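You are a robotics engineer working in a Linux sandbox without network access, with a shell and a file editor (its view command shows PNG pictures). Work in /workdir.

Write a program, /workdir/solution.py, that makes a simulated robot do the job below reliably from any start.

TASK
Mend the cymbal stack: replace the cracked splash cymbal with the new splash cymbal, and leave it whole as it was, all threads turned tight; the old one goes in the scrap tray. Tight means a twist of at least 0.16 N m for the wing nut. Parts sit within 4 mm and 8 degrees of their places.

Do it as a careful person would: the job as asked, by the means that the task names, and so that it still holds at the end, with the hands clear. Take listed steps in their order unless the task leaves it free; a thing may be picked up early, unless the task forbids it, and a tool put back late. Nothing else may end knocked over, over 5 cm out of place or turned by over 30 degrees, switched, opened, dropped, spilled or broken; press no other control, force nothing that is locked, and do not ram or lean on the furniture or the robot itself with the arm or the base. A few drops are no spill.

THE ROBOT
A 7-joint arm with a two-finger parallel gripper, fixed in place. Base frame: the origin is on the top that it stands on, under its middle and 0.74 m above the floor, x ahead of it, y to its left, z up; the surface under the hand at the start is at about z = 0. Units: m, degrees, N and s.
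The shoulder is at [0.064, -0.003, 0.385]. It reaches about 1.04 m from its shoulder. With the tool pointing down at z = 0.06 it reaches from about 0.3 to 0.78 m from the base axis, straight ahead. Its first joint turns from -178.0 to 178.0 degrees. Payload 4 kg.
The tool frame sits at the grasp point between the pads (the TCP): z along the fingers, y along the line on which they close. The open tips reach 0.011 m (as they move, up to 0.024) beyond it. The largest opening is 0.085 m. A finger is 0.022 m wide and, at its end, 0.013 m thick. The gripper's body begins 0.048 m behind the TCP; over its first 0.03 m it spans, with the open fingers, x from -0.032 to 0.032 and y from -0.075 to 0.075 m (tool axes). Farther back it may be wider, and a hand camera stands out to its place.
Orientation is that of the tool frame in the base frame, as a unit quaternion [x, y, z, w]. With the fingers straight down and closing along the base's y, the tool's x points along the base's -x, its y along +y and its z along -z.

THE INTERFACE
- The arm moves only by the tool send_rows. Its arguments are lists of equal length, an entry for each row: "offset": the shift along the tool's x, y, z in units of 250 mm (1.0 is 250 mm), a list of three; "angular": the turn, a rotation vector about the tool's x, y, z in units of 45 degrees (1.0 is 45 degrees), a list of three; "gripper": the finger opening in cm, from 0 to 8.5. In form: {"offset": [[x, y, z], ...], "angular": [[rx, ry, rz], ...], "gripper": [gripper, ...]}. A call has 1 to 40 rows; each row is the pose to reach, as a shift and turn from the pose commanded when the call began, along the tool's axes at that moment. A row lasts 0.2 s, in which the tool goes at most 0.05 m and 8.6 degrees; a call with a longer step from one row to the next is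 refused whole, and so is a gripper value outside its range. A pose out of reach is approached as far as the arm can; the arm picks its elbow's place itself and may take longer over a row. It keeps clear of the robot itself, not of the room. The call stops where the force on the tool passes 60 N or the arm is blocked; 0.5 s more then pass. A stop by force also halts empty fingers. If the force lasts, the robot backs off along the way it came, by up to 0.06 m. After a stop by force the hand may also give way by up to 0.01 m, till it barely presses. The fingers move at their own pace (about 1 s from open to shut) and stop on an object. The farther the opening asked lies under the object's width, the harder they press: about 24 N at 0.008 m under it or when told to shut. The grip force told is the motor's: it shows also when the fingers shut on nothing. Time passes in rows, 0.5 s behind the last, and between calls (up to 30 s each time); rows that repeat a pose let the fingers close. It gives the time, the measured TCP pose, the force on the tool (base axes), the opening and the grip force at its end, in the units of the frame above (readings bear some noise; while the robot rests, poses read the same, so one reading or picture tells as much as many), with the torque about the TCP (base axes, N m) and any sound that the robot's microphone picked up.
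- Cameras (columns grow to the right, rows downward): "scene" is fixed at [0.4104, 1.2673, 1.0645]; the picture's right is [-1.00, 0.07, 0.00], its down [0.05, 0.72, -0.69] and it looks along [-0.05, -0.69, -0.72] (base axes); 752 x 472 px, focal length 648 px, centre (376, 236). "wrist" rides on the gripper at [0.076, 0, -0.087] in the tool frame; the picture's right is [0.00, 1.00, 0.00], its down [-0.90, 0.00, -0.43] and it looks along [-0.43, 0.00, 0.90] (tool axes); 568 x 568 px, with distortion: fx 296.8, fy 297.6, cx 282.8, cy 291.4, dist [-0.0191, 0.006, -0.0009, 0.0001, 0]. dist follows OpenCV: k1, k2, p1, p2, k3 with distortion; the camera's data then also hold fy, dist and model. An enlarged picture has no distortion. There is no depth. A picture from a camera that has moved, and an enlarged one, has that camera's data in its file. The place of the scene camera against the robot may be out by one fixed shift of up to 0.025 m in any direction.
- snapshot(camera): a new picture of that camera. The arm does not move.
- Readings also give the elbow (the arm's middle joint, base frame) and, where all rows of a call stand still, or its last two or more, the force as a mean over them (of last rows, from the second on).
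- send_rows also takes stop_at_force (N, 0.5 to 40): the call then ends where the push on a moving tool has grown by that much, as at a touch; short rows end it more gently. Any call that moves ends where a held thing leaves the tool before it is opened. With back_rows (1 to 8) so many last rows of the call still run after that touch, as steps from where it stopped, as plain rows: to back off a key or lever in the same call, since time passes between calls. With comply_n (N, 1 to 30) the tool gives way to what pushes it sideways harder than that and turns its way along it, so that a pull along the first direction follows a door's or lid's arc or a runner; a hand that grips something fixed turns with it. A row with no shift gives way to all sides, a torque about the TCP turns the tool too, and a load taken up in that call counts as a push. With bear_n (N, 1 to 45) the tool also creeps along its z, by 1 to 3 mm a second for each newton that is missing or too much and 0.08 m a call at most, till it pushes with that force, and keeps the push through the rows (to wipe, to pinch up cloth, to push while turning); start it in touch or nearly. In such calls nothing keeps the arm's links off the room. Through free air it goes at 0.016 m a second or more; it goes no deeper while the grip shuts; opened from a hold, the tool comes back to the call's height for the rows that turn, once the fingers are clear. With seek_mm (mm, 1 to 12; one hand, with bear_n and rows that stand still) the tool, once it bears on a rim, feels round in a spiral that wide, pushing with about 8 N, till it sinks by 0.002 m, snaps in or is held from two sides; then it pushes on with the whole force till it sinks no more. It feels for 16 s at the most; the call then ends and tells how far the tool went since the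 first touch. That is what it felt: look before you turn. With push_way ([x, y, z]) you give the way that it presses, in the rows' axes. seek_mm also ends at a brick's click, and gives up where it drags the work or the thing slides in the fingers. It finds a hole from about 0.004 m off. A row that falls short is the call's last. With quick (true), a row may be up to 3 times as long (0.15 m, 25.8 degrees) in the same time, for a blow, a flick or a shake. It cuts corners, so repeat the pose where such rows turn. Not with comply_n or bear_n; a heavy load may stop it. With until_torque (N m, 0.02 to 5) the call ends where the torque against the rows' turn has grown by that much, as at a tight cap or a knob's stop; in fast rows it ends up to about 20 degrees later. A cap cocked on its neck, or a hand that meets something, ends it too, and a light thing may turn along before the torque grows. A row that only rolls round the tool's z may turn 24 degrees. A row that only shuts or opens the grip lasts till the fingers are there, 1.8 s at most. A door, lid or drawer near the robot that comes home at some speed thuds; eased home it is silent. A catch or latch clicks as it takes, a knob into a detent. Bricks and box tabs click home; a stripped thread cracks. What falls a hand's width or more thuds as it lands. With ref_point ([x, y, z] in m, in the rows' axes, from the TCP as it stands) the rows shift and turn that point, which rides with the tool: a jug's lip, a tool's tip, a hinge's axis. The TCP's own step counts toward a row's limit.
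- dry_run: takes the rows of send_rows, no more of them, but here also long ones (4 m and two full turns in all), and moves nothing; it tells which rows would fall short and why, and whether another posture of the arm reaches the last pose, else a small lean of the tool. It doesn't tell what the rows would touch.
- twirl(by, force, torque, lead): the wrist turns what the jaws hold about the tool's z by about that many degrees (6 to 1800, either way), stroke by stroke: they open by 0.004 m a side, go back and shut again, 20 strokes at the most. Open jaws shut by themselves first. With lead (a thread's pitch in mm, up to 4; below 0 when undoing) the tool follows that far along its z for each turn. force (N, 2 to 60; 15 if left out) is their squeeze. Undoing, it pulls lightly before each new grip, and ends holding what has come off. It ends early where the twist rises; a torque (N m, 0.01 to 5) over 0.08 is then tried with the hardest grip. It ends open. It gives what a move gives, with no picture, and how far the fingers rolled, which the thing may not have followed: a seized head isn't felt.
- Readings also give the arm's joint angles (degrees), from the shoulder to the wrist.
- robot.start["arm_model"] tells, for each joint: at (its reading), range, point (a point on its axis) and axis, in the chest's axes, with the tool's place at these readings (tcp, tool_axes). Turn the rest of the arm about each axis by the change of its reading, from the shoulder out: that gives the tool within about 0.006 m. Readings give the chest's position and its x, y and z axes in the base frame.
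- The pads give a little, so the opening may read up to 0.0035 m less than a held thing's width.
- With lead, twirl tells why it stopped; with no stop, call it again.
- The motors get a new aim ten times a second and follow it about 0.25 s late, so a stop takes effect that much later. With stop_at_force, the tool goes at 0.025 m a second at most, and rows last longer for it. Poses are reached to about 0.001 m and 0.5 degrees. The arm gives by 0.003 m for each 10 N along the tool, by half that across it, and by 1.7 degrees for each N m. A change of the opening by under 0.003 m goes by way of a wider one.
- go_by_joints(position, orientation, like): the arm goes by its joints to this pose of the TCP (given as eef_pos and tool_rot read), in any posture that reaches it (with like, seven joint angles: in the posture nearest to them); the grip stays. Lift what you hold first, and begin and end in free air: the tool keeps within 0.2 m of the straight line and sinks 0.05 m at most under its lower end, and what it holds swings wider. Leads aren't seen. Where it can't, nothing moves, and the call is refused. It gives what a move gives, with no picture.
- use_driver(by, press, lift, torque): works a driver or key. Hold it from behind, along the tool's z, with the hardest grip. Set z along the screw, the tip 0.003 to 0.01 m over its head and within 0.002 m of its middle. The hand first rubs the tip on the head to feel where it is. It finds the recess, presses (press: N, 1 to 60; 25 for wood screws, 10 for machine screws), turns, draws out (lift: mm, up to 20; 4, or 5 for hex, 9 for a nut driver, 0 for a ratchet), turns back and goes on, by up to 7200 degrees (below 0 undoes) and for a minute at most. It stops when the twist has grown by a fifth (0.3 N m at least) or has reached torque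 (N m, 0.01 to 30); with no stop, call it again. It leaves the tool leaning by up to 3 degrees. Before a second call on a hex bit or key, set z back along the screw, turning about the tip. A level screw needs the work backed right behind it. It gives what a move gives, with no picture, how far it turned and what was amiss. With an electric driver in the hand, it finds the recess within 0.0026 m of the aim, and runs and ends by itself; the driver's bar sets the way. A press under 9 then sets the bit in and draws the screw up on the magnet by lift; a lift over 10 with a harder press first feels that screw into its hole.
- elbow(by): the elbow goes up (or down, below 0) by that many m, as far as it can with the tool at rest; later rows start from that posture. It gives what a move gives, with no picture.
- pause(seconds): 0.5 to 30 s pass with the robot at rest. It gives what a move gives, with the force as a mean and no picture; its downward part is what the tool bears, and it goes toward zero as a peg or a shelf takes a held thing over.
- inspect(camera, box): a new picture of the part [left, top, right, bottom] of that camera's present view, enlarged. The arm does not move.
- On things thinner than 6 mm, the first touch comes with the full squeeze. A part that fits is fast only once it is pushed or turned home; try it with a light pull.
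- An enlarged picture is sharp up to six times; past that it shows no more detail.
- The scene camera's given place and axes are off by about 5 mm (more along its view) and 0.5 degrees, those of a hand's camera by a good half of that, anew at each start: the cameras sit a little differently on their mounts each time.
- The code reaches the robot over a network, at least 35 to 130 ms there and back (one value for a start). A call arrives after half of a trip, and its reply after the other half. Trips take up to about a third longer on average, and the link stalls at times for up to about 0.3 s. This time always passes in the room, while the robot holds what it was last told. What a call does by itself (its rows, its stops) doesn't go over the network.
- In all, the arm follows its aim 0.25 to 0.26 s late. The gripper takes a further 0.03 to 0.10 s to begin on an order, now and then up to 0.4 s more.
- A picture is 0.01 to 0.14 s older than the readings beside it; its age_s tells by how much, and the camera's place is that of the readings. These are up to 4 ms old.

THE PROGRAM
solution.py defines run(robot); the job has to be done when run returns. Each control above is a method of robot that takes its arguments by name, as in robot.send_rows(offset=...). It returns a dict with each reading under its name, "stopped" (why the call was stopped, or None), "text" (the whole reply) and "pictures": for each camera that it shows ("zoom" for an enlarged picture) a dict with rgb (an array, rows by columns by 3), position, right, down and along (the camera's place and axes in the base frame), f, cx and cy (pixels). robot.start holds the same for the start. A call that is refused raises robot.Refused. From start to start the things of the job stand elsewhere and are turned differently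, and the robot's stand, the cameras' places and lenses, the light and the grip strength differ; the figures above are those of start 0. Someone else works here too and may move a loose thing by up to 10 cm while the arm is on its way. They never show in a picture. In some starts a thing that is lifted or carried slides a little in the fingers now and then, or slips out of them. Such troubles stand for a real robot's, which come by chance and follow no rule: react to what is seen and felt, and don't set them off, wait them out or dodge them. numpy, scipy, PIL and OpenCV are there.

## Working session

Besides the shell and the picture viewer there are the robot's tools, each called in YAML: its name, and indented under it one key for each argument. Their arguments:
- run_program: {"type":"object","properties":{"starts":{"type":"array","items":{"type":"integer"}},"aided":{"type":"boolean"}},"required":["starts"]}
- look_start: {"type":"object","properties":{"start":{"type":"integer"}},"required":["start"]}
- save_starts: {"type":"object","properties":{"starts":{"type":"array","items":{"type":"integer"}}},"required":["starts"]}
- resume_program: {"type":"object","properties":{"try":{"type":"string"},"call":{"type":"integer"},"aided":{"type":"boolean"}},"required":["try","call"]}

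Start 0 reads:
time: 0.0
eef_pos: [0.2807, 0.364, 0.4066]
tool_rot: [0.0, 1.0, 0.0, 0.0]
ft_force: [0.7, -0.3, -0.5]
torque: [-0.01, -0.03, 0.03]
finger_gap: 0.0851
gripper_force: 0.1
joint angles: [56.8, 16.6, -2.5, 86.6, 0.7, 76.7, 120.7]
elbow: [0.1287, 0.0962, 0.7885]
chest position: [0.0, 0.0001, 0.3848]
chest axes: [[1.0, -0.0002, 0.0], [0.0002, 1.0, 0.0], [0.0, 0.0, 1.0]]
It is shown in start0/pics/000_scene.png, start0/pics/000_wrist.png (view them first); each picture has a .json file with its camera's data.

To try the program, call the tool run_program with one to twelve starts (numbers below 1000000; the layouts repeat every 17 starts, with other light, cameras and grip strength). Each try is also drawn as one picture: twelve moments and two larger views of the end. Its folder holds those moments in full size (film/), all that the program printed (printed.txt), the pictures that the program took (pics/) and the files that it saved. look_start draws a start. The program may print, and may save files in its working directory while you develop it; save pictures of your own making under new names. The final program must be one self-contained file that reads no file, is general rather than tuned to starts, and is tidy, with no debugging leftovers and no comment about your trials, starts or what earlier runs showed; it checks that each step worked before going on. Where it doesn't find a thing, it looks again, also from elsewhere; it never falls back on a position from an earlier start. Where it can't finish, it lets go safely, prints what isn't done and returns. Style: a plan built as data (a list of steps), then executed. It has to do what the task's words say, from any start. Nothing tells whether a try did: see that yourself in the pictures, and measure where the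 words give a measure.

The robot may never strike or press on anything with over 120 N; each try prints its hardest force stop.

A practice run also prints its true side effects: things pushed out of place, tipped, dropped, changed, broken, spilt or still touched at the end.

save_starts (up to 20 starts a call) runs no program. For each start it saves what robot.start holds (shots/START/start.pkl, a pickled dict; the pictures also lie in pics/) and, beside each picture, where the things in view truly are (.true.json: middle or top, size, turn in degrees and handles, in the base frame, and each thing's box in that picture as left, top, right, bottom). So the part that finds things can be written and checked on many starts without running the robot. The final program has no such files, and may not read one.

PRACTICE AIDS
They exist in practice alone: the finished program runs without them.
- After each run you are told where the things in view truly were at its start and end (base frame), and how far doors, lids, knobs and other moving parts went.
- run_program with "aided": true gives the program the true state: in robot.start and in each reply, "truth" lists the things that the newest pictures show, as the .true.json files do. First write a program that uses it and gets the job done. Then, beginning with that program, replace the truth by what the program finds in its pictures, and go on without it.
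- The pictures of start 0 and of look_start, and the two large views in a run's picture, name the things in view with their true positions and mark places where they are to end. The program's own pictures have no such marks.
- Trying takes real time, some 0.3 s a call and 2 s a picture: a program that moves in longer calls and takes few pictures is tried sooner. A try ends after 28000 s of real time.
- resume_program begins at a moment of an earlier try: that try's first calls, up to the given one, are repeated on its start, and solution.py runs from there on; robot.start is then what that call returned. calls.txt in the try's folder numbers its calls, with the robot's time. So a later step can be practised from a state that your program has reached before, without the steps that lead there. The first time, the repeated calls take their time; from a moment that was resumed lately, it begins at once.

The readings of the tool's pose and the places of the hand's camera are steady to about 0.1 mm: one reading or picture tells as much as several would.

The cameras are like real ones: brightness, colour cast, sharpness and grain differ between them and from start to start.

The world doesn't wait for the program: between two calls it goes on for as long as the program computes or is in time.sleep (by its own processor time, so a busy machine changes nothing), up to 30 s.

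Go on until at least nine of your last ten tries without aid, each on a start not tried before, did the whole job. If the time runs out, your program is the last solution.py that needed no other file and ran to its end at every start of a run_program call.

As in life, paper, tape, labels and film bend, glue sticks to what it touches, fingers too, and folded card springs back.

```bash
cd /workdir && ls -laR . | head -50 && cat start0/pics/*.json
```

```text
.:
total 16
drwxr-xr-x  4 agent agent 4096 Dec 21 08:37 .
drwxr-xr-x 22 root  root  4096 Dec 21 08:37 ..
drwxr-xr-x  2 agent agent 4096 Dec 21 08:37 pics
drwxr-xr-x  3 agent agent 4096 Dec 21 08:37 start0

./pics:
total 8
drwxr-xr-x 2 agent agent 4096 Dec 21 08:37 .
drwxr-xr-x 4 agent agent 4096 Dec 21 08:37 ..

./start0:
total 12
drwxr-xr-x 3 agent agent 4096 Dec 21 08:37 .
drwxr-xr-x 4 agent agent 4096 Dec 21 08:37 ..
drwxr-xr-x 2 agent agent 4096 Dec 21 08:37 pics

./start0/pics:
total 872
drwxr-xr-x 2 agent agent   4096 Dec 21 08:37 .
drwxr-xr-x 3 agent agent   4096 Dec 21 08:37 ..
-rw-r--r-- 1 agent agent    197 Jan  1  1970 000_scene.json
-rw-r--r-- 1 agent agent 472748 Jan  1  1970 000_scene.png
-rw-r--r-- 1 agent agent    270 Jan  1  1970 000_wrist.json
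-rw-r--r-- 1 agent agent 400820 Jan  1  1970 000_wrist.png
{"position": [0.4104, 1.2673, 1.0645], "right": [-0.9974, 0.0724, 0.0], "down": [0.0521, 0.7185, -0.6936], "along": [-0.0502, -0.6918, -0.7204], "f": 648.4, "cx": 376.0, "cy": 236.0, "age_s": 0.06}{"position": [0.2048, 0.365, 0.4933], "right": [-0.0008, 1.0, -0.0004], "down": [0.9029, 0.0009, 0.4299], "along": [0.4299, -0.0, -0.9029], "f": 296.8, "cx": 282.8, "cy": 291.4, "fy": 297.6, "dist": [-0.0191, 0.006, -0.0009, 0.0001, 0], "model": "radial", "age_s": 0.04}
```

View /workdir/start0/pics/000_scene.png

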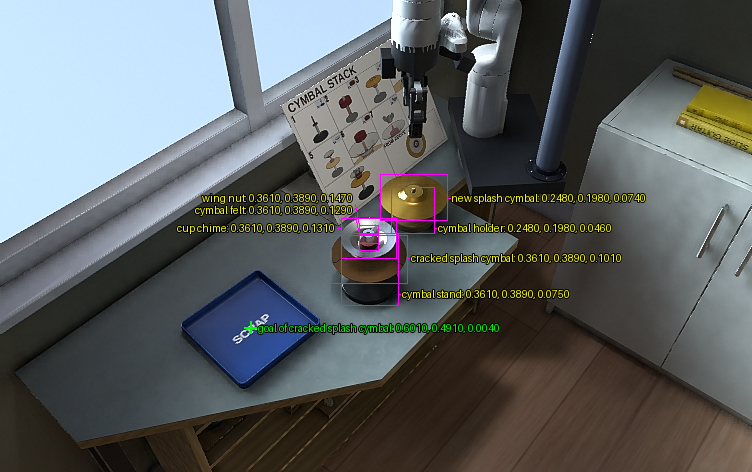

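View /workdir/start0/pics/000_wrist.png

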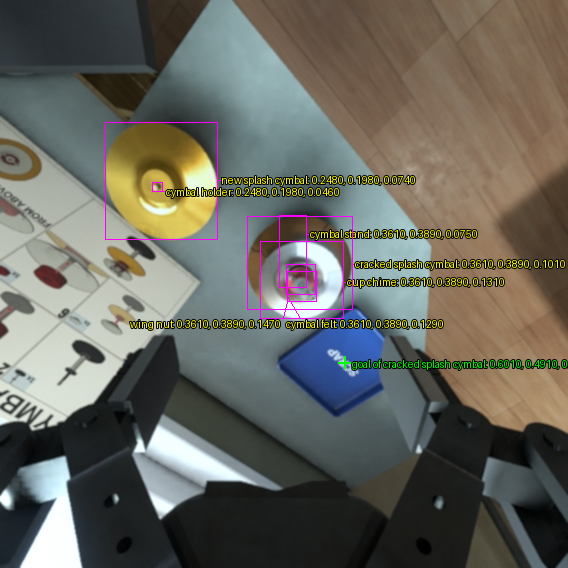

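save_starts:
  starts: [0,1,2,3,4,5,6,7,8,9,10,11,12,13,14,15,16]

```text
shots/0: start.pkl, pics/000_scene.true.json, pics/000_wrist.true.json
shots/1: start.pkl, pics/000_scene.true.json, pics/000_wrist.true.json
shots/2: start.pkl, pics/000_scene.true.json, pics/000_wrist.true.json
shots/3: start.pkl, pics/000_scene.true.json, pics/000_wrist.true.json
shots/4: start.pkl, pics/000_scene.true.json, pics/000_wrist.true.json
shots/5: start.pkl, pics/000_scene.true.json, pics/000_wrist.true.json
shots/6: start.pkl, pics/000_scene.true.json, pics/000_wrist.true.json
shots/7: start.pkl, pics/000_scene.true.json, pics/000_wrist.true.json
shots/8: start.pkl, pics/000_scene.true.json, pics/000_wrist.true.json
shots/9: start.pkl, pics/000_scene.true.json, pics/000_wrist.true.json
shots/10: start.pkl, pics/000_scene.true.json, pics/000_wrist.true.json
shots/11: start.pkl, pics/000_scene.true.json, pics/000_wrist.true.json
shots/12: start.pkl, pics/000_scene.true.json, pics/000_wrist.true.json
shots/13: start.pkl, pics/000_scene.true.json, pics/000_wrist.true.json
shots/14: start.pkl, pics/000_scene.true.json, pics/000_wrist.true.json
shots/15: start.pkl, pics/000_scene.true.json, pics/000_wrist.true.json
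shots/16: start.pkl, pics/000_scene.true.json, pics/000_wrist.true.json
```

```bash
cd /workdir && ls -R shots/0 && cat shots/0/pics/*.true.json && python3 -c "
import pickle
d=pickle.load(open('shots/0/start.pkl','rb'))
for k,v in d.items():
    if k!='pictures': print(k,':',v)
for k,v in d['pictures'].items(): print(k,{a:b for a,b in v.items() if a!='rgb'})
"; nproc; free -g; python3 -V; pip list 2>/dev/null
```

```text
shots/0:
pics
start.pkl

shots/0/pics:
000_scene.json
000_scene.png
000_scene.true.json
000_wrist.json
000_wrist.png
000_wrist.true.json
{"time_s": 0.0, "things": [{"name": "cymbal stand", "centre": [0.361, 0.389, 0.075], "size": [0.12, 0.12, 0.15], "yaw": -135.0, "tilt": 0, "foot_top_z": [0.0, 0.15], "box": [341, 233, 398, 305]}, {"name": "new splash cymbal", "centre": [0.248, 0.198, 0.074], "size": [0.152, 0.152, 0.017], "yaw": -150.0, "tilt": 0, "foot_top_z": [0.065, 0.082], "box": [380, 174, 447, 220]}, {"name": "cup chime", "centre": [0.361, 0.389, 0.131], "size": [0.108, 0.108, 0.02], "yaw": -135.0, "tilt": 0, "foot_top_z": [0.121, 0.141], "box": [341, 218, 396, 258]}, {"name": "cymbal felt", "centre": [0.361, 0.389, 0.129], "size": [0.038, 0.036, 0.012], "yaw": -135.0, "tilt": 0, "foot_top_z": [0.123, 0.135], "box": [359, 234, 378, 250]}, {"name": "wing nut", "centre": [0.361, 0.389, 0.147], "size": [0.05, 0.022, 0.023], "yaw": -135.0, "tilt": 0, "foot_top_z": [0.136, 0.159], "box": [359, 225, 378, 243]}, {"name": "cracked splash cymbal", "centre": [0.361, 0.389, 0.101], "size": [0.152, 0.152, 0.017], "yaw": -135.0, "tilt": 0, "foot_top_z": [0.092, 0.109], "box": [331, 235, 407, 283]}, {"name": "scrap tray", "top": [0.601, 0.491, 0.004], "size": [0.19, 0.19], "yaw": -138.0}, {"name": "cymbal holder", "centre": [0.248, 0.198, 0.046], "size": [0.1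, 0.1, 0.091], "yaw": -150.0, "tilt": 0, "foot_top_z": [0.0, 0.091], "box": [391, 187, 434, 233]}]}{"time_s": 0.0, "things": [{"name": "cymbal stand", "centre": [0.361, 0.389, 0.075], "size": [0.12, 0.12, 0.15], "yaw": -135.0, "tilt": 0, "foot_top_z": [0.0, 0.15], "box": [279, 215, 306, 287]}, {"name": "new splash cymbal", "centre": [0.248, 0.198, 0.074], "size": [0.152, 0.152, 0.017], "yaw": -150.0, "tilt": 0, "foot_top_z": [0.065, 0.082], "box": [105, 122, 217, 239]}, {"name": "cup chime", "centre": [0.361, 0.389, 0.131], "size": [0.108, 0.108, 0.02], "yaw": -135.0, "tilt": 0, "foot_top_z": [0.121, 0.141], "box": [260, 241, 343, 318]}, {"name": "cymbal felt", "centre": [0.361, 0.389, 0.129], "size": [0.038, 0.036, 0.012], "yaw": -135.0, "tilt": 0, "foot_top_z": [0.123, 0.135], "box": [286, 264, 315, 294]}, {"name": "wing nut", "centre": [0.361, 0.389, 0.147], "size": [0.05, 0.022, 0.023], "yaw": -135.0, "tilt": 0, "foot_top_z": [0.136, 0.159], "box": [287, 271, 316, 301]}, {"name": "cracked splash cymbal", "centre": [0.361, 0.389, 0.101], "size": [0.152, 0.152, 0.017], "yaw": -135.0, "tilt": 0, "foot_top_z": [0.092, 0.109], "box": [247, 216, 352, 309]}, {"name": "scrap tray", "top": [0.601, 0.491, 0.004], "size": [0.19, 0.19], "yaw": -138.0}, {"name": "cymbal holder", "centre": [0.248, 0.198, 0.046], "size": [0.1, 0.1, 0.091], "yaw": -150.0, "tilt": 0, "foot_top_z": [0.0, 0.091], "box": [152, 182, 162, 191]}]}stopped : None
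text : time: 0.0
eef_pos: [0.2807, 0.364, 0.4066]
tool_rot: [0.0, 1.0, 0.0, 0.0]
ft_force: [0.7, -0.3, -0.5]
torque: [-0.01, -0.03, 0.03]
finger_gap: 0.0851
gripper_force: 0.1
joint angles: [56.8, 16.6, -2.5, 86.6, 0.7, 76.7, 120.7]
elbow: [0.1287, 0.0962, 0.7885]
chest position: [0.0, 0.0001, 0.3848]
chest axes: [[1.0, -0.0002, 0.0], [0.0002, 1.0, 0.0], [0.0, 0.0, 1.0]]
time : 0.0
eef_pos : [0.2807, 0.364, 0.4066]
tool_rot : [0.0, 1.0, 0.0, 0.0]
ft_force : [0.7, -0.3, -0.5]
torque : [-0.01, -0.03, 0.03]
finger_gap : 0.0851
gripper_force : 0.1
joint angles : [56.8, 16.6, -2.5, 86.6, 0.7, 76.7, 120.7]
elbow : [0.1287, 0.0962, 0.7885]
chest position : [0.0, 0.0001, 0.3848]
chest axes : [[1.0, -0.0002, 0.0], [0.0002, 1.0, 0.0], [0.0, 0.0, 1.0]]
arm_model : {'at': [56.78, 16.63, -2.45, 86.65, 0.72, 76.73, 120.69], 'range': [[-175.0, 175.0], [-126.0, 126.0], [-175.0, 175.0], [2.0, 145.0], [-175.0, 175.0], [-117.0, 117.0], [-175.0, 175.0]], 'point': [[0.06, 0.0, -0.1283], [0.0645, -0.0029, 0.0], [0.1028, 0.0439, 0.2016], [0.1303, 0.0976, 0.4033], [0.2284, 0.2753, 0.3556], [0.2809, 0.364, 0.3313], [0.2808, 0.3641, 0.1638]], 'axis': [[0.0, 0.0, 1.0], [-0.8366, 0.5479, 0.0], [-0.1568, -0.2394, -0.9582], [-0.8583, 0.5131, 0.0122], [-0.497, -0.8369, 0.2294], [-0.8598, 0.5106, 0.0], [-0.0001, -0.0001, 1.0]], 'slides': [False, False, False, False, False, False, False], 'tcp': [0.2808, 0.3641, 0.0218], 'tool_axes': [[-1.0, 0.0003, -0.0001], [0.0003, 1.0, 0.0001], [0.0001, 0.0001, -1.0]]}
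scene {'position': array([0.4104, 1.2673, 1.0645]), 'right': array([-0.9974,  0.0724,  0.    ]), 'down': array([ 0.0521,  0.7185, -0.6936]), 'along': array([-0.0502, -0.6918, -0.7204]), 'f': 648.4, 'cx': 376.0, 'cy': 236.0, 'age_s': 0.06}
wrist {'position': array([0.2048, 0.365 , 0.4933]), 'right': array([-8.e-04,  1.e+00, -4.e-04]), 'down': array([9.029e-01, 9.000e-04, 4.299e-01]), 'along': array([ 0.4299, -0.    , -0.9029]), 'f': 296.8, 'cx': 282.8, 'cy': 291.4, 'fy': 297.6, 'dist': array([-0.0191,  0.006 , -0.0009,  0.0001,  0.    ]), 'model': 'radial', 'age_s': 0.04}
2
               total        used        free      shared  buff/cache   available
Mem:               3           0           3           0           0           3
Swap:              0           0           0
Python 3.13.15
```

```bash
cd /workdir && python3 -c "
import json,pickle
for s in range(17):
    d=pickle.load(open(f'shots/{s}/start.pkl','rb'))
    print('---',s,d['eef_pos'],d['tool_rot'],d['joint angles'],d['chest position'], d['pictures']['scene']['position'],d['pictures']['scene']['along'])
    seen={}
    for c in ('scene','wrist'):
        for t in json.load(open(f'shots/{s}/pics/000_{c}.true.json'))['things']:
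            seen.setdefault(t['name'],t)
    for n,t in seen.items(): print('   ',n,t.get('centre',t.get('top')),t['size'],t['yaw'],t.get('tilt'),t.get('foot_top_z'))
"; python3 -c "
import cv2,scipy,numpy,PIL;print(cv2.__version__,scipy.__version__,numpy.__version__,PIL.__version__)
import matplotlib"
```

```text
--- 0 [0.2807, 0.364, 0.4066] [0.0, 1.0, 0.0, 0.0] [56.8, 16.6, -2.5, 86.6, 0.7, 76.7, 120.7] [0.0, 0.0001, 0.3848] [0.4104 1.2673 1.0645] [-0.0502 -0.6918 -0.7204]
    cymbal stand [0.361, 0.389, 0.075] [0.12, 0.12, 0.15] -135.0 0 [0.0, 0.15]
    new splash cymbal [0.248, 0.198, 0.074] [0.152, 0.152, 0.017] -150.0 0 [0.065, 0.082]
    cup chime [0.361, 0.389, 0.131] [0.108, 0.108, 0.02] -135.0 0 [0.121, 0.141]
    cymbal felt [0.361, 0.389, 0.129] [0.038, 0.036, 0.012] -135.0 0 [0.123, 0.135]
    wing nut [0.361, 0.389, 0.147] [0.05, 0.022, 0.023] -135.0 0 [0.136, 0.159]
    cracked splash cymbal [0.361, 0.389, 0.101] [0.152, 0.152, 0.017] -135.0 0 [0.092, 0.109]
    scrap tray [0.601, 0.491, 0.004] [0.19, 0.19] -138.0 None None
    cymbal holder [0.248, 0.198, 0.046] [0.1, 0.1, 0.091] -150.0 0 [0.0, 0.091]
--- 1 [0.5407, -0.0545, 0.3459] [0.0, 1.0, 0.0, 0.0] [23.9, 32.2, 50.5, 84.5, -25.1, 75.2, -151.3] [-0.0001, -0.0, 0.3848] [ 1.6348 -0.4963  1.2728] [-0.7334  0.1147 -0.67  ]
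    cymbal stand [0.389, -0.36, 0.075] [0.12, 0.12, 0.15] 135.0 0 [0.0, 0.15]
    new splash cymbal [0.251, -0.172, 0.074] [0.152, 0.152, 0.017] 130.0 0 [0.065, 0.082]
    cup chime [0.389, -0.361, 0.131] [0.108, 0.108, 0.02] 135.0 0 [0.121, 0.141]
    cymbal felt [0.389, -0.361, 0.129] [0.038, 0.036, 0.012] 135.0 0 [0.123, 0.135]
    wing nut [0.389, -0.36, 0.147] [0.05, 0.022, 0.023] 135.0 0 [0.136, 0.159]
    cracked splash cymbal [0.389, -0.36, 0.101] [0.152, 0.152, 0.017] 135.0 0 [0.092, 0.109]
    scrap tray [0.488, -0.587, 0.004] [0.19, 0.19] 135.0 None None
--- 2 [0.4119, 0.3544, 0.3293] [0.0, 1.0, 0.0, 0.0] [40.7, 29.6, -7.0, 81.5, 3.7, 69.0, 131.8] [0.0001, 0.0, 0.3847] [-0.5554  0.3596  1.0042] [ 0.7509 -0.0339 -0.6595]
    cymbal stand [0.361, 0.389, 0.075] [0.12, 0.12, 0.15] -135.0 0 [0.0, 0.15]
    new splash cymbal [0.221, 0.231, 0.074] [0.152, 0.152, 0.017] -126.0 0 [0.065, 0.082]
    cup chime [0.361, 0.389, 0.131] [0.108, 0.108, 0.02] -135.0 0 [0.121, 0.141]
    cymbal felt [0.361, 0.389, 0.129] [0.038, 0.036, 0.012] -135.0 0 [0.123, 0.135]
    wing nut [0.361, 0.389, 0.147] [0.05, 0.022, 0.023] -135.0 0 [0.136, 0.159]
    cracked splash cymbal [0.361, 0.389, 0.101] [0.152, 0.152, 0.017] -135.0 0 [0.092, 0.109]
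    scrap tray [0.633, 0.469, 0.004] [0.19, 0.19] -138.0 None None
    cymbal holder [0.221, 0.231, 0.046] [0.1, 0.1, 0.091] -126.0 0 [0.0, 0.091]
    cymbal leaflet [0.365, 0.054, 0.133] [0.42, 0.193, 0.265] -137.0 0 [0.0, 0.265]
--- 3 [0.1305, 0.4261, 0.4006] [0.0, 1.0, 0.0, 0.0] [77.4, 17.7, -4.1, 86.3, 1.3, 76.0, 98.3] [-0.0, -0.0001, 0.3846] [0.6705 1.5601 0.4335] [-0.2424 -0.9435 -0.2261]
    cymbal stand [0.361, 0.389, 0.075] [0.12, 0.12, 0.15] -135.0 0 [0.0, 0.15]
    new splash cymbal [0.265, 0.222, 0.074] [0.152, 0.152, 0.017] -123.0 0 [0.065, 0.082]
    cymbal felt [0.361, 0.389, 0.115] [0.038, 0.036, 0.012] -135.0 0 [0.109, 0.121]
    cup chime [0.361, 0.389, 0.131] [0.108, 0.108, 0.02] -135.0 0 [0.121, 0.141]
    wing nut [0.361, 0.389, 0.147] [0.05, 0.022, 0.023] -135.0 0 [0.136, 0.159]
    cracked splash cymbal [0.361, 0.389, 0.101] [0.152, 0.152, 0.017] -135.0 0 [0.092, 0.109]
    scrap tray [0.631, 0.5, 0.004] [0.19, 0.19] -145.0 None None
--- 4 [0.0699, 0.4535, 0.3201] [0.0, 1.0, 0.0, 0.0] [84.0, 24.4, -6.6, 92.0, 3.0, 63.7, 88.6] [0.0001, 0.0, 0.3846] [0.51   1.588  0.5043] [-0.1541 -0.9497 -0.2726]
    cymbal stand [0.361, 0.389, 0.075] [0.12, 0.12, 0.15] -135.0 0 [0.0, 0.15]
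    new splash cymbal [0.185, 0.302, 0.074] [0.152, 0.152, 0.017] -139.0 0 [0.065, 0.082]
    cymbal felt [0.361, 0.389, 0.115] [0.038, 0.036, 0.012] -135.0 0 [0.109, 0.121]
    cup chime [0.361, 0.389, 0.131] [0.108, 0.108, 0.02] -135.0 0 [0.121, 0.141]
    wing nut [0.361, 0.389, 0.147] [0.05, 0.022, 0.023] -135.0 0 [0.136, 0.159]
    cracked splash cymbal [0.361, 0.389, 0.101] [0.152, 0.152, 0.017] -135.0 0 [0.092, 0.109]
    scrap tray [0.631, 0.48, 0.004] [0.19, 0.19] -135.0 None None
    cymbal holder [0.185, 0.302, 0.046] [0.1, 0.1, 0.091] -139.0 0 [0.0, 0.091]
--- 5 [0.0405, 0.4579, 0.3515] [0.0, 1.0, 0.0, 0.0] [89.1, 23.2, -4.6, 87.5, 2.0, 69.4, 85.9] [-0.0002, 0.0, 0.3849] [0.4661 1.4337 0.8431] [-0.1061 -0.8285 -0.5498]
    cymbal stand [0.396, 0.353, 0.075] [0.12, 0.12, 0.15] -135.0 0 [0.0, 0.15]
    new splash cymbal [0.297, 0.186, 0.074] [0.152, 0.152, 0.017] -153.0 0 [0.065, 0.082]
    cymbal felt [0.396, 0.353, 0.115] [0.038, 0.036, 0.012] -135.0 0 [0.109, 0.121]
    cup chime [0.396, 0.353, 0.131] [0.108, 0.108, 0.02] -135.0 0 [0.121, 0.141]
    wing nut [0.396, 0.353, 0.147] [0.05, 0.022, 0.023] -135.0 0 [0.136, 0.159]
    cracked splash cymbal [0.396, 0.353, 0.101] [0.152, 0.152, 0.017] -135.0 0 [0.092, 0.109]
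    scrap tray [0.63, 0.449, 0.004] [0.19, 0.19] -135.0 None None
--- 6 [0.5104, -0.1861, 0.33] [0.0, 1.0, 0.0, 0.0] [2.4, 31.1, 40.4, 85.3, -20.7, 71.2, -139.3] [-0.0001, 0.0001, 0.3847] [ 1.6401 -0.5513  1.2154] [-0.7519  0.1365 -0.6449]
    cymbal stand [0.389, -0.361, 0.075] [0.12, 0.12, 0.15] 135.0 0 [0.0, 0.15]
    new splash cymbal [0.211, -0.232, 0.074] [0.152, 0.152, 0.017] 107.0 0 [0.065, 0.082]
    cup chime [0.389, -0.361, 0.131] [0.108, 0.108, 0.02] 135.0 0 [0.121, 0.141]
    cymbal felt [0.389, -0.361, 0.129] [0.038, 0.036, 0.012] 135.0 0 [0.123, 0.135]
    wing nut [0.389, -0.361, 0.147] [0.05, 0.022, 0.023] 135.0 0 [0.136, 0.159]
    cracked splash cymbal [0.389, -0.361, 0.101] [0.152, 0.152, 0.017] 135.0 0 [0.092, 0.109]
    scrap tray [0.488, -0.587, 0.004] [0.19, 0.19] 135.0 None None
    cymbal holder [0.211, -0.232, 0.046] [0.1, 0.1, 0.091] 107.0 0 [0.0, 0.091]
--- 7 [0.1448, -0.4802, 0.3283] [0.0, 1.0, 0.0, 0.0] [-77.2, 27.8, 4.5, 84.5, -2.3, 67.8, -97.9] [-0.0, -0.0001, 0.3847] [ 1.6448 -0.3115  1.1753] [-0.78   -0.0042 -0.6258]
    cymbal stand [0.354, -0.325, 0.075] [0.12, 0.12, 0.15] 135.0 0 [0.0, 0.15]
    new splash cymbal [0.181, -0.215, 0.074] [0.152, 0.152, 0.017] 157.0 0 [0.065, 0.082]
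    cup chime [0.353, -0.325, 0.131] [0.108, 0.108, 0.02] 135.0 0 [0.121, 0.141]
    cymbal felt [0.353, -0.325, 0.129] [0.038, 0.036, 0.012] 135.0 0 [0.123, 0.135]
    wing nut [0.354, -0.325, 0.147] [0.05, 0.022, 0.023] 135.0 0 [0.136, 0.159]
    cracked splash cymbal [0.354, -0.325, 0.101] [0.152, 0.152, 0.017] 135.0 0 [0.092, 0.109]
    scrap tray [0.455, -0.581, 0.004] [0.19, 0.19] 126.0 None None
    cymbal leaflet [-0.035, -0.302, 0.133] [0.42, 0.193, 0.265] 134.0 0 [0.0, 0.265]
    cymbal holder [0.181, -0.215, 0.046] [0.1, 0.1, 0.091] 157.0 0 [0.0, 0.091]
--- 8 [0.4863, 0.0706, 0.313] [0.0, 1.0, 0.0, 0.0] [-31.3, 38.3, -67.1, 95.6, 37.1, 71.5, 136.1] [-0.0, 0.0, 0.3848] [0.0388 0.5475 0.7124] [ 0.4767 -0.6428 -0.5996]
    cymbal stand [0.53, 0.02, 0.075] [0.12, 0.12, 0.15] 180.0 0 [0.0, 0.15]
    new splash cymbal [0.309, 0.043, 0.074] [0.152, 0.152, 0.017] -178.0 0 [0.065, 0.082]
    cup chime [0.53, 0.02, 0.131] [0.108, 0.108, 0.02] -180.0 0 [0.121, 0.141]
    cymbal felt [0.53, 0.02, 0.129] [0.038, 0.036, 0.012] 180.0 0 [0.123, 0.135]
    wing nut [0.53, 0.02, 0.147] [0.05, 0.022, 0.023] 180.0 0 [0.136, 0.159]
    cracked splash cymbal [0.53, 0.02, 0.101] [0.152, 0.152, 0.017] -180.0 0 [0.092, 0.109]
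    scrap tray [0.785, -0.118, 0.004] [0.19, 0.19] -176.0 None None
    cymbal holder [0.309, 0.043, 0.046] [0.1, 0.1, 0.091] -178.0 0 [0.0, 0.091]
    cymbal leaflet [0.298, -0.225, 0.133] [0.42, 0.193, 0.265] 180.0 0 [0.0, 0.265]
--- 9 [0.4154, 0.188, 0.3957] [0.0, 1.0, 0.0, 0.0] [-2.1, 18.0, -40.2, 91.5, 11.9, 74.8, 140.2] [0.0001, -0.0001, 0.3849] [-0.363   0.2237  0.6743] [ 0.8137  0.1161 -0.5695]
    cymbal stand [0.361, 0.389, 0.075] [0.12, 0.12, 0.15] -135.0 0 [0.0, 0.15]
    new splash cymbal [0.191, 0.284, 0.074] [0.152, 0.152, 0.017] -157.0 0 [0.065, 0.082]
    cymbal felt [0.361, 0.389, 0.115] [0.038, 0.036, 0.012] -135.0 0 [0.109, 0.121]
    cup chime [0.361, 0.389, 0.131] [0.108, 0.108, 0.02] -135.0 0 [0.121, 0.141]
    wing nut [0.361, 0.389, 0.147] [0.05, 0.022, 0.023] -135.0 0 [0.136, 0.159]
    cracked splash cymbal [0.361, 0.389, 0.101] [0.152, 0.152, 0.017] -135.0 0 [0.092, 0.109]
    scrap tray [0.636, 0.474, 0.004] [0.19, 0.19] -125.0 None None
    cymbal leaflet [0.359, 0.076, 0.133] [0.42, 0.193, 0.265] -132.0 0 [0.0, 0.265]
    cymbal holder [0.191, 0.284, 0.046] [0.1, 0.1, 0.091] -157.0 0 [0.0, 0.091]
--- 10 [0.2036, 0.4124, 0.3795] [0.0, 1.0, 0.001, 0.0] [68.2, 19.0, -3.4, 88.4, 1.1, 72.5, 108.3] [0.0001, -0.0, 0.3848] [ 0.6358 -0.0592  0.6579] [-0.5271  0.6148 -0.5866]
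    cymbal stand [0.12, 0.47, 0.075] [0.12, 0.12, 0.15] 90.0 0 [0.0, 0.15]
    new splash cymbal [0.124, 0.703, 0.074] [0.152, 0.152, 0.017] 74.0 0 [0.065, 0.082]
    cymbal felt [0.12, 0.47, 0.115] [0.038, 0.036, 0.012] 90.0 0 [0.109, 0.121]
    cup chime [0.12, 0.47, 0.131] [0.108, 0.108, 0.02] 90.0 0 [0.121, 0.141]
    wing nut [0.12, 0.47, 0.147] [0.05, 0.022, 0.023] 90.0 0 [0.136, 0.159]
    cracked splash cymbal [0.12, 0.47, 0.101] [0.152, 0.152, 0.017] 90.0 0 [0.092, 0.109]
    scrap tray [0.03, 0.24, 0.004] [0.19, 0.19] 90.0 None None
--- 11 [0.1327, -0.4745, 0.3422] [-0.001, 1.0, 0.0, 0.0] [-78.8, 26.1, 4.0, 84.5, -1.9, 69.4, -96.8] [0.0, -0.0001, 0.3848] [ 1.2024 -0.398   1.0417] [-0.6975  0.0487 -0.7149]
    cymbal stand [0.318, -0.36, 0.075] [0.12, 0.12, 0.15] 135.0 0 [0.0, 0.15]
    new splash cymbal [0.184, -0.219, 0.074] [0.152, 0.152, 0.017] 137.0 0 [0.065, 0.082]
    cup chime [0.318, -0.361, 0.131] [0.108, 0.108, 0.02] 135.0 0 [0.121, 0.141]
    cymbal felt [0.318, -0.361, 0.129] [0.038, 0.036, 0.012] 135.0 0 [0.123, 0.135]
    wing nut [0.318, -0.36, 0.147] [0.05, 0.022, 0.023] 135.0 0 [0.136, 0.159]
    cracked splash cymbal [0.318, -0.36, 0.101] [0.152, 0.152, 0.017] 135.0 0 [0.092, 0.109]
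    scrap tray [0.41, -0.632, 0.004] [0.19, 0.19] 140.0 None None
    cymbal leaflet [-0.012, -0.347, 0.133] [0.42, 0.193, 0.265] 141.0 0 [0.0, 0.265]
    cymbal holder [0.184, -0.219, 0.046] [0.1, 0.1, 0.091] 137.0 0 [0.0, 0.091]
--- 12 [0.4449, 0.3153, 0.3723] [0.0, 1.0, 0.0, 0.0] [33.8, 27.7, -8.8, 76.7, 4.2, 75.9, 137.4] [0.0001, -0.0001, 0.3848] [0.3406 1.2107 0.3874] [ 0.0642 -0.9667 -0.2476]
    cymbal stand [0.396, 0.354, 0.075] [0.12, 0.12, 0.15] -135.0 0 [0.0, 0.15]
    new splash cymbal [0.255, 0.2, 0.074] [0.152, 0.152, 0.017] -112.0 0 [0.065, 0.082]
    cymbal felt [0.396, 0.354, 0.115] [0.038, 0.036, 0.012] -135.0 0 [0.109, 0.121]
    cup chime [0.396, 0.353, 0.131] [0.108, 0.108, 0.02] -135.0 0 [0.121, 0.141]
    wing nut [0.396, 0.354, 0.147] [0.05, 0.022, 0.023] -135.0 0 [0.136, 0.159]
    cracked splash cymbal [0.396, 0.354, 0.101] [0.152, 0.152, 0.017] -135.0 0 [0.092, 0.109]
    scrap tray [0.664, 0.452, 0.004] [0.19, 0.19] -128.0 None None
    cymbal holder [0.255, 0.2, 0.046] [0.1, 0.1, 0.091] -112.0 0 [0.0, 0.091]
    cymbal leaflet [0.387, -0.017, 0.133] [0.42, 0.193, 0.265] -132.0 0 [0.0, 0.265]
--- 13 [0.4345, 0.0034, 0.4166] [0.001, 1.0, 0.0, 0.0] [123.3, -42.2, 77.7, 95.8, 41.2, 93.8, 133.6] [0.0001, 0.0001, 0.3846] [0.2994 1.5425 0.4929] [ 0.0541 -0.9605 -0.273 ]
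    cymbal stand [0.361, 0.389, 0.075] [0.12, 0.12, 0.15] -135.0 0 [0.0, 0.15]
    new splash cymbal [0.223, 0.189, 0.074] [0.152, 0.152, 0.017] -136.0 0 [0.065, 0.082]
    cymbal felt [0.361, 0.389, 0.115] [0.038, 0.036, 0.012] -135.0 0 [0.109, 0.121]
    cup chime [0.361, 0.389, 0.131] [0.108, 0.108, 0.02] -135.0 0 [0.121, 0.141]
    wing nut [0.361, 0.389, 0.147] [0.05, 0.022, 0.023] -135.0 0 [0.136, 0.159]
    cracked splash cymbal [0.361, 0.389, 0.101] [0.152, 0.152, 0.017] -135.0 0 [0.092, 0.109]
    scrap tray [0.631, 0.503, 0.004] [0.19, 0.19] -144.0 None None
    cymbal leaflet [0.345, 0.008, 0.133] [0.42, 0.193, 0.265] -132.0 0 [0.0, 0.265]
--- 14 [0.1955, 0.4161, 0.3075] [0.0, 1.0, 0.0, 0.0] [66.4, 23.3, -7.6, 96.4, 3.4, 60.5, 104.9] [0.0002, 0.0001, 0.3848] [0.4297 1.1643 0.4131] [-0.1064 -0.9501 -0.2933]
    cymbal stand [0.325, 0.353, 0.075] [0.12, 0.12, 0.15] -135.0 0 [0.0, 0.15]
    new splash cymbal [0.218, 0.183, 0.074] [0.152, 0.152, 0.017] -136.0 0 [0.065, 0.082]
    cymbal felt [0.325, 0.354, 0.115] [0.038, 0.036, 0.012] -135.0 0 [0.109, 0.121]
    cup chime [0.325, 0.353, 0.131] [0.108, 0.108, 0.02] -135.0 0 [0.121, 0.141]
    wing nut [0.325, 0.353, 0.147] [0.05, 0.022, 0.023] -135.0 0 [0.136, 0.159]
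    cracked splash cymbal [0.325, 0.354, 0.101] [0.152, 0.152, 0.017] -135.0 0 [0.092, 0.109]
    scrap tray [0.604, 0.42, 0.004] [0.19, 0.19] -133.0 None None
    cymbal holder [0.218, 0.183, 0.046] [0.1, 0.1, 0.091] -136.0 0 [0.0, 0.091]
--- 15 [0.4594, -0.0216, 0.3528] [0.0, 1.0, 0.0, 0.001] [123.7, -45.4, 86.9, 100.1, 45.6, 85.1, 136.9] [-0.0, 0.0, 0.3847] [0.58   1.0918 0.3322] [-0.2803 -0.934  -0.2215]
    cymbal stand [0.361, 0.318, 0.075] [0.12, 0.12, 0.15] -135.0 0 [0.0, 0.15]
    new splash cymbal [0.213, 0.187, 0.074] [0.152, 0.152, 0.017] -115.0 0 [0.065, 0.082]
    cymbal felt [0.361, 0.318, 0.115] [0.038, 0.036, 0.012] -135.0 0 [0.109, 0.121]
    cup chime [0.361, 0.318, 0.131] [0.108, 0.108, 0.02] -135.0 0 [0.121, 0.141]
    wing nut [0.361, 0.318, 0.147] [0.05, 0.022, 0.023] -135.0 0 [0.136, 0.159]
    cracked splash cymbal [0.361, 0.318, 0.101] [0.152, 0.152, 0.017] -135.0 0 [0.092, 0.109]
    scrap tray [0.622, 0.406, 0.004] [0.19, 0.19] -135.0 None None
    cymbal leaflet [0.373, -0.018, 0.133] [0.42, 0.193, 0.265] -136.0 0 [0.0, 0.265]
--- 16 [0.1425, 0.4372, 0.4077] [0.0, 1.0, 0.0, 0.0] [77.5, 19.1, -2.3, 82.9, 0.8, 78.0, 100.1] [-0.0001, -0.0002, 0.3846] [0.5896 1.0145 0.66  ] [-0.2574 -0.751  -0.608 ]
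    cymbal stand [0.361, 0.318, 0.075] [0.12, 0.12, 0.15] -135.0 0 [0.0, 0.15]
    new splash cymbal [0.245, 0.161, 0.074] [0.152, 0.152, 0.017] -152.0 0 [0.065, 0.082]
    cup chime [0.361, 0.318, 0.131] [0.108, 0.108, 0.02] -135.0 0 [0.121, 0.141]
    cymbal felt [0.361, 0.318, 0.129] [0.038, 0.036, 0.012] -135.0 0 [0.123, 0.135]
    wing nut [0.361, 0.318, 0.147] [0.05, 0.022, 0.023] -135.0 0 [0.136, 0.159]
    cracked splash cymbal [0.361, 0.318, 0.101] [0.152, 0.152, 0.017] -135.0 0 [0.092, 0.109]
    scrap tray [0.614, 0.414, 0.004] [0.19, 0.19] -131.0 None None
4.12.0 1.16.1 2.3.5 12.3.0Traceback (most recent call last):
  File "<string>", line 3, in <module>
    import matplotlib
ModuleNotFoundError: No module named 'matplotlib'
```

```bash
cd /workdir && mkdir -p v && python3 -c "
import cv2,numpy as np
for c,n,sz in (('scene',3,(600,377)),('wrist',4,(450,450))):
    ims=[cv2.resize(cv2.imread(f'shots/{s}/pics/000_{c}.png'),sz,interpolation=cv2.INTER_AREA) for s in range(17)]
    for i,m in enumerate(ims): cv2.putText(m,str(i),(5,25),0,1,(0,0,255),2)
    per=n*3
    for k in range(0,17,per):
        b=ims[k:k+per]
        while len(b)%n: b.append(np.zeros_like(ims[0]))
        cv2.imwrite(f'v/{c}_{k}.png',np.vstack([np.hstack(b[i:i+n]) for i in range(0,len(b),n)]))
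"; ls v
```

```text
scene_0.png
scene_9.png
wrist_0.png
wrist_12.png
```

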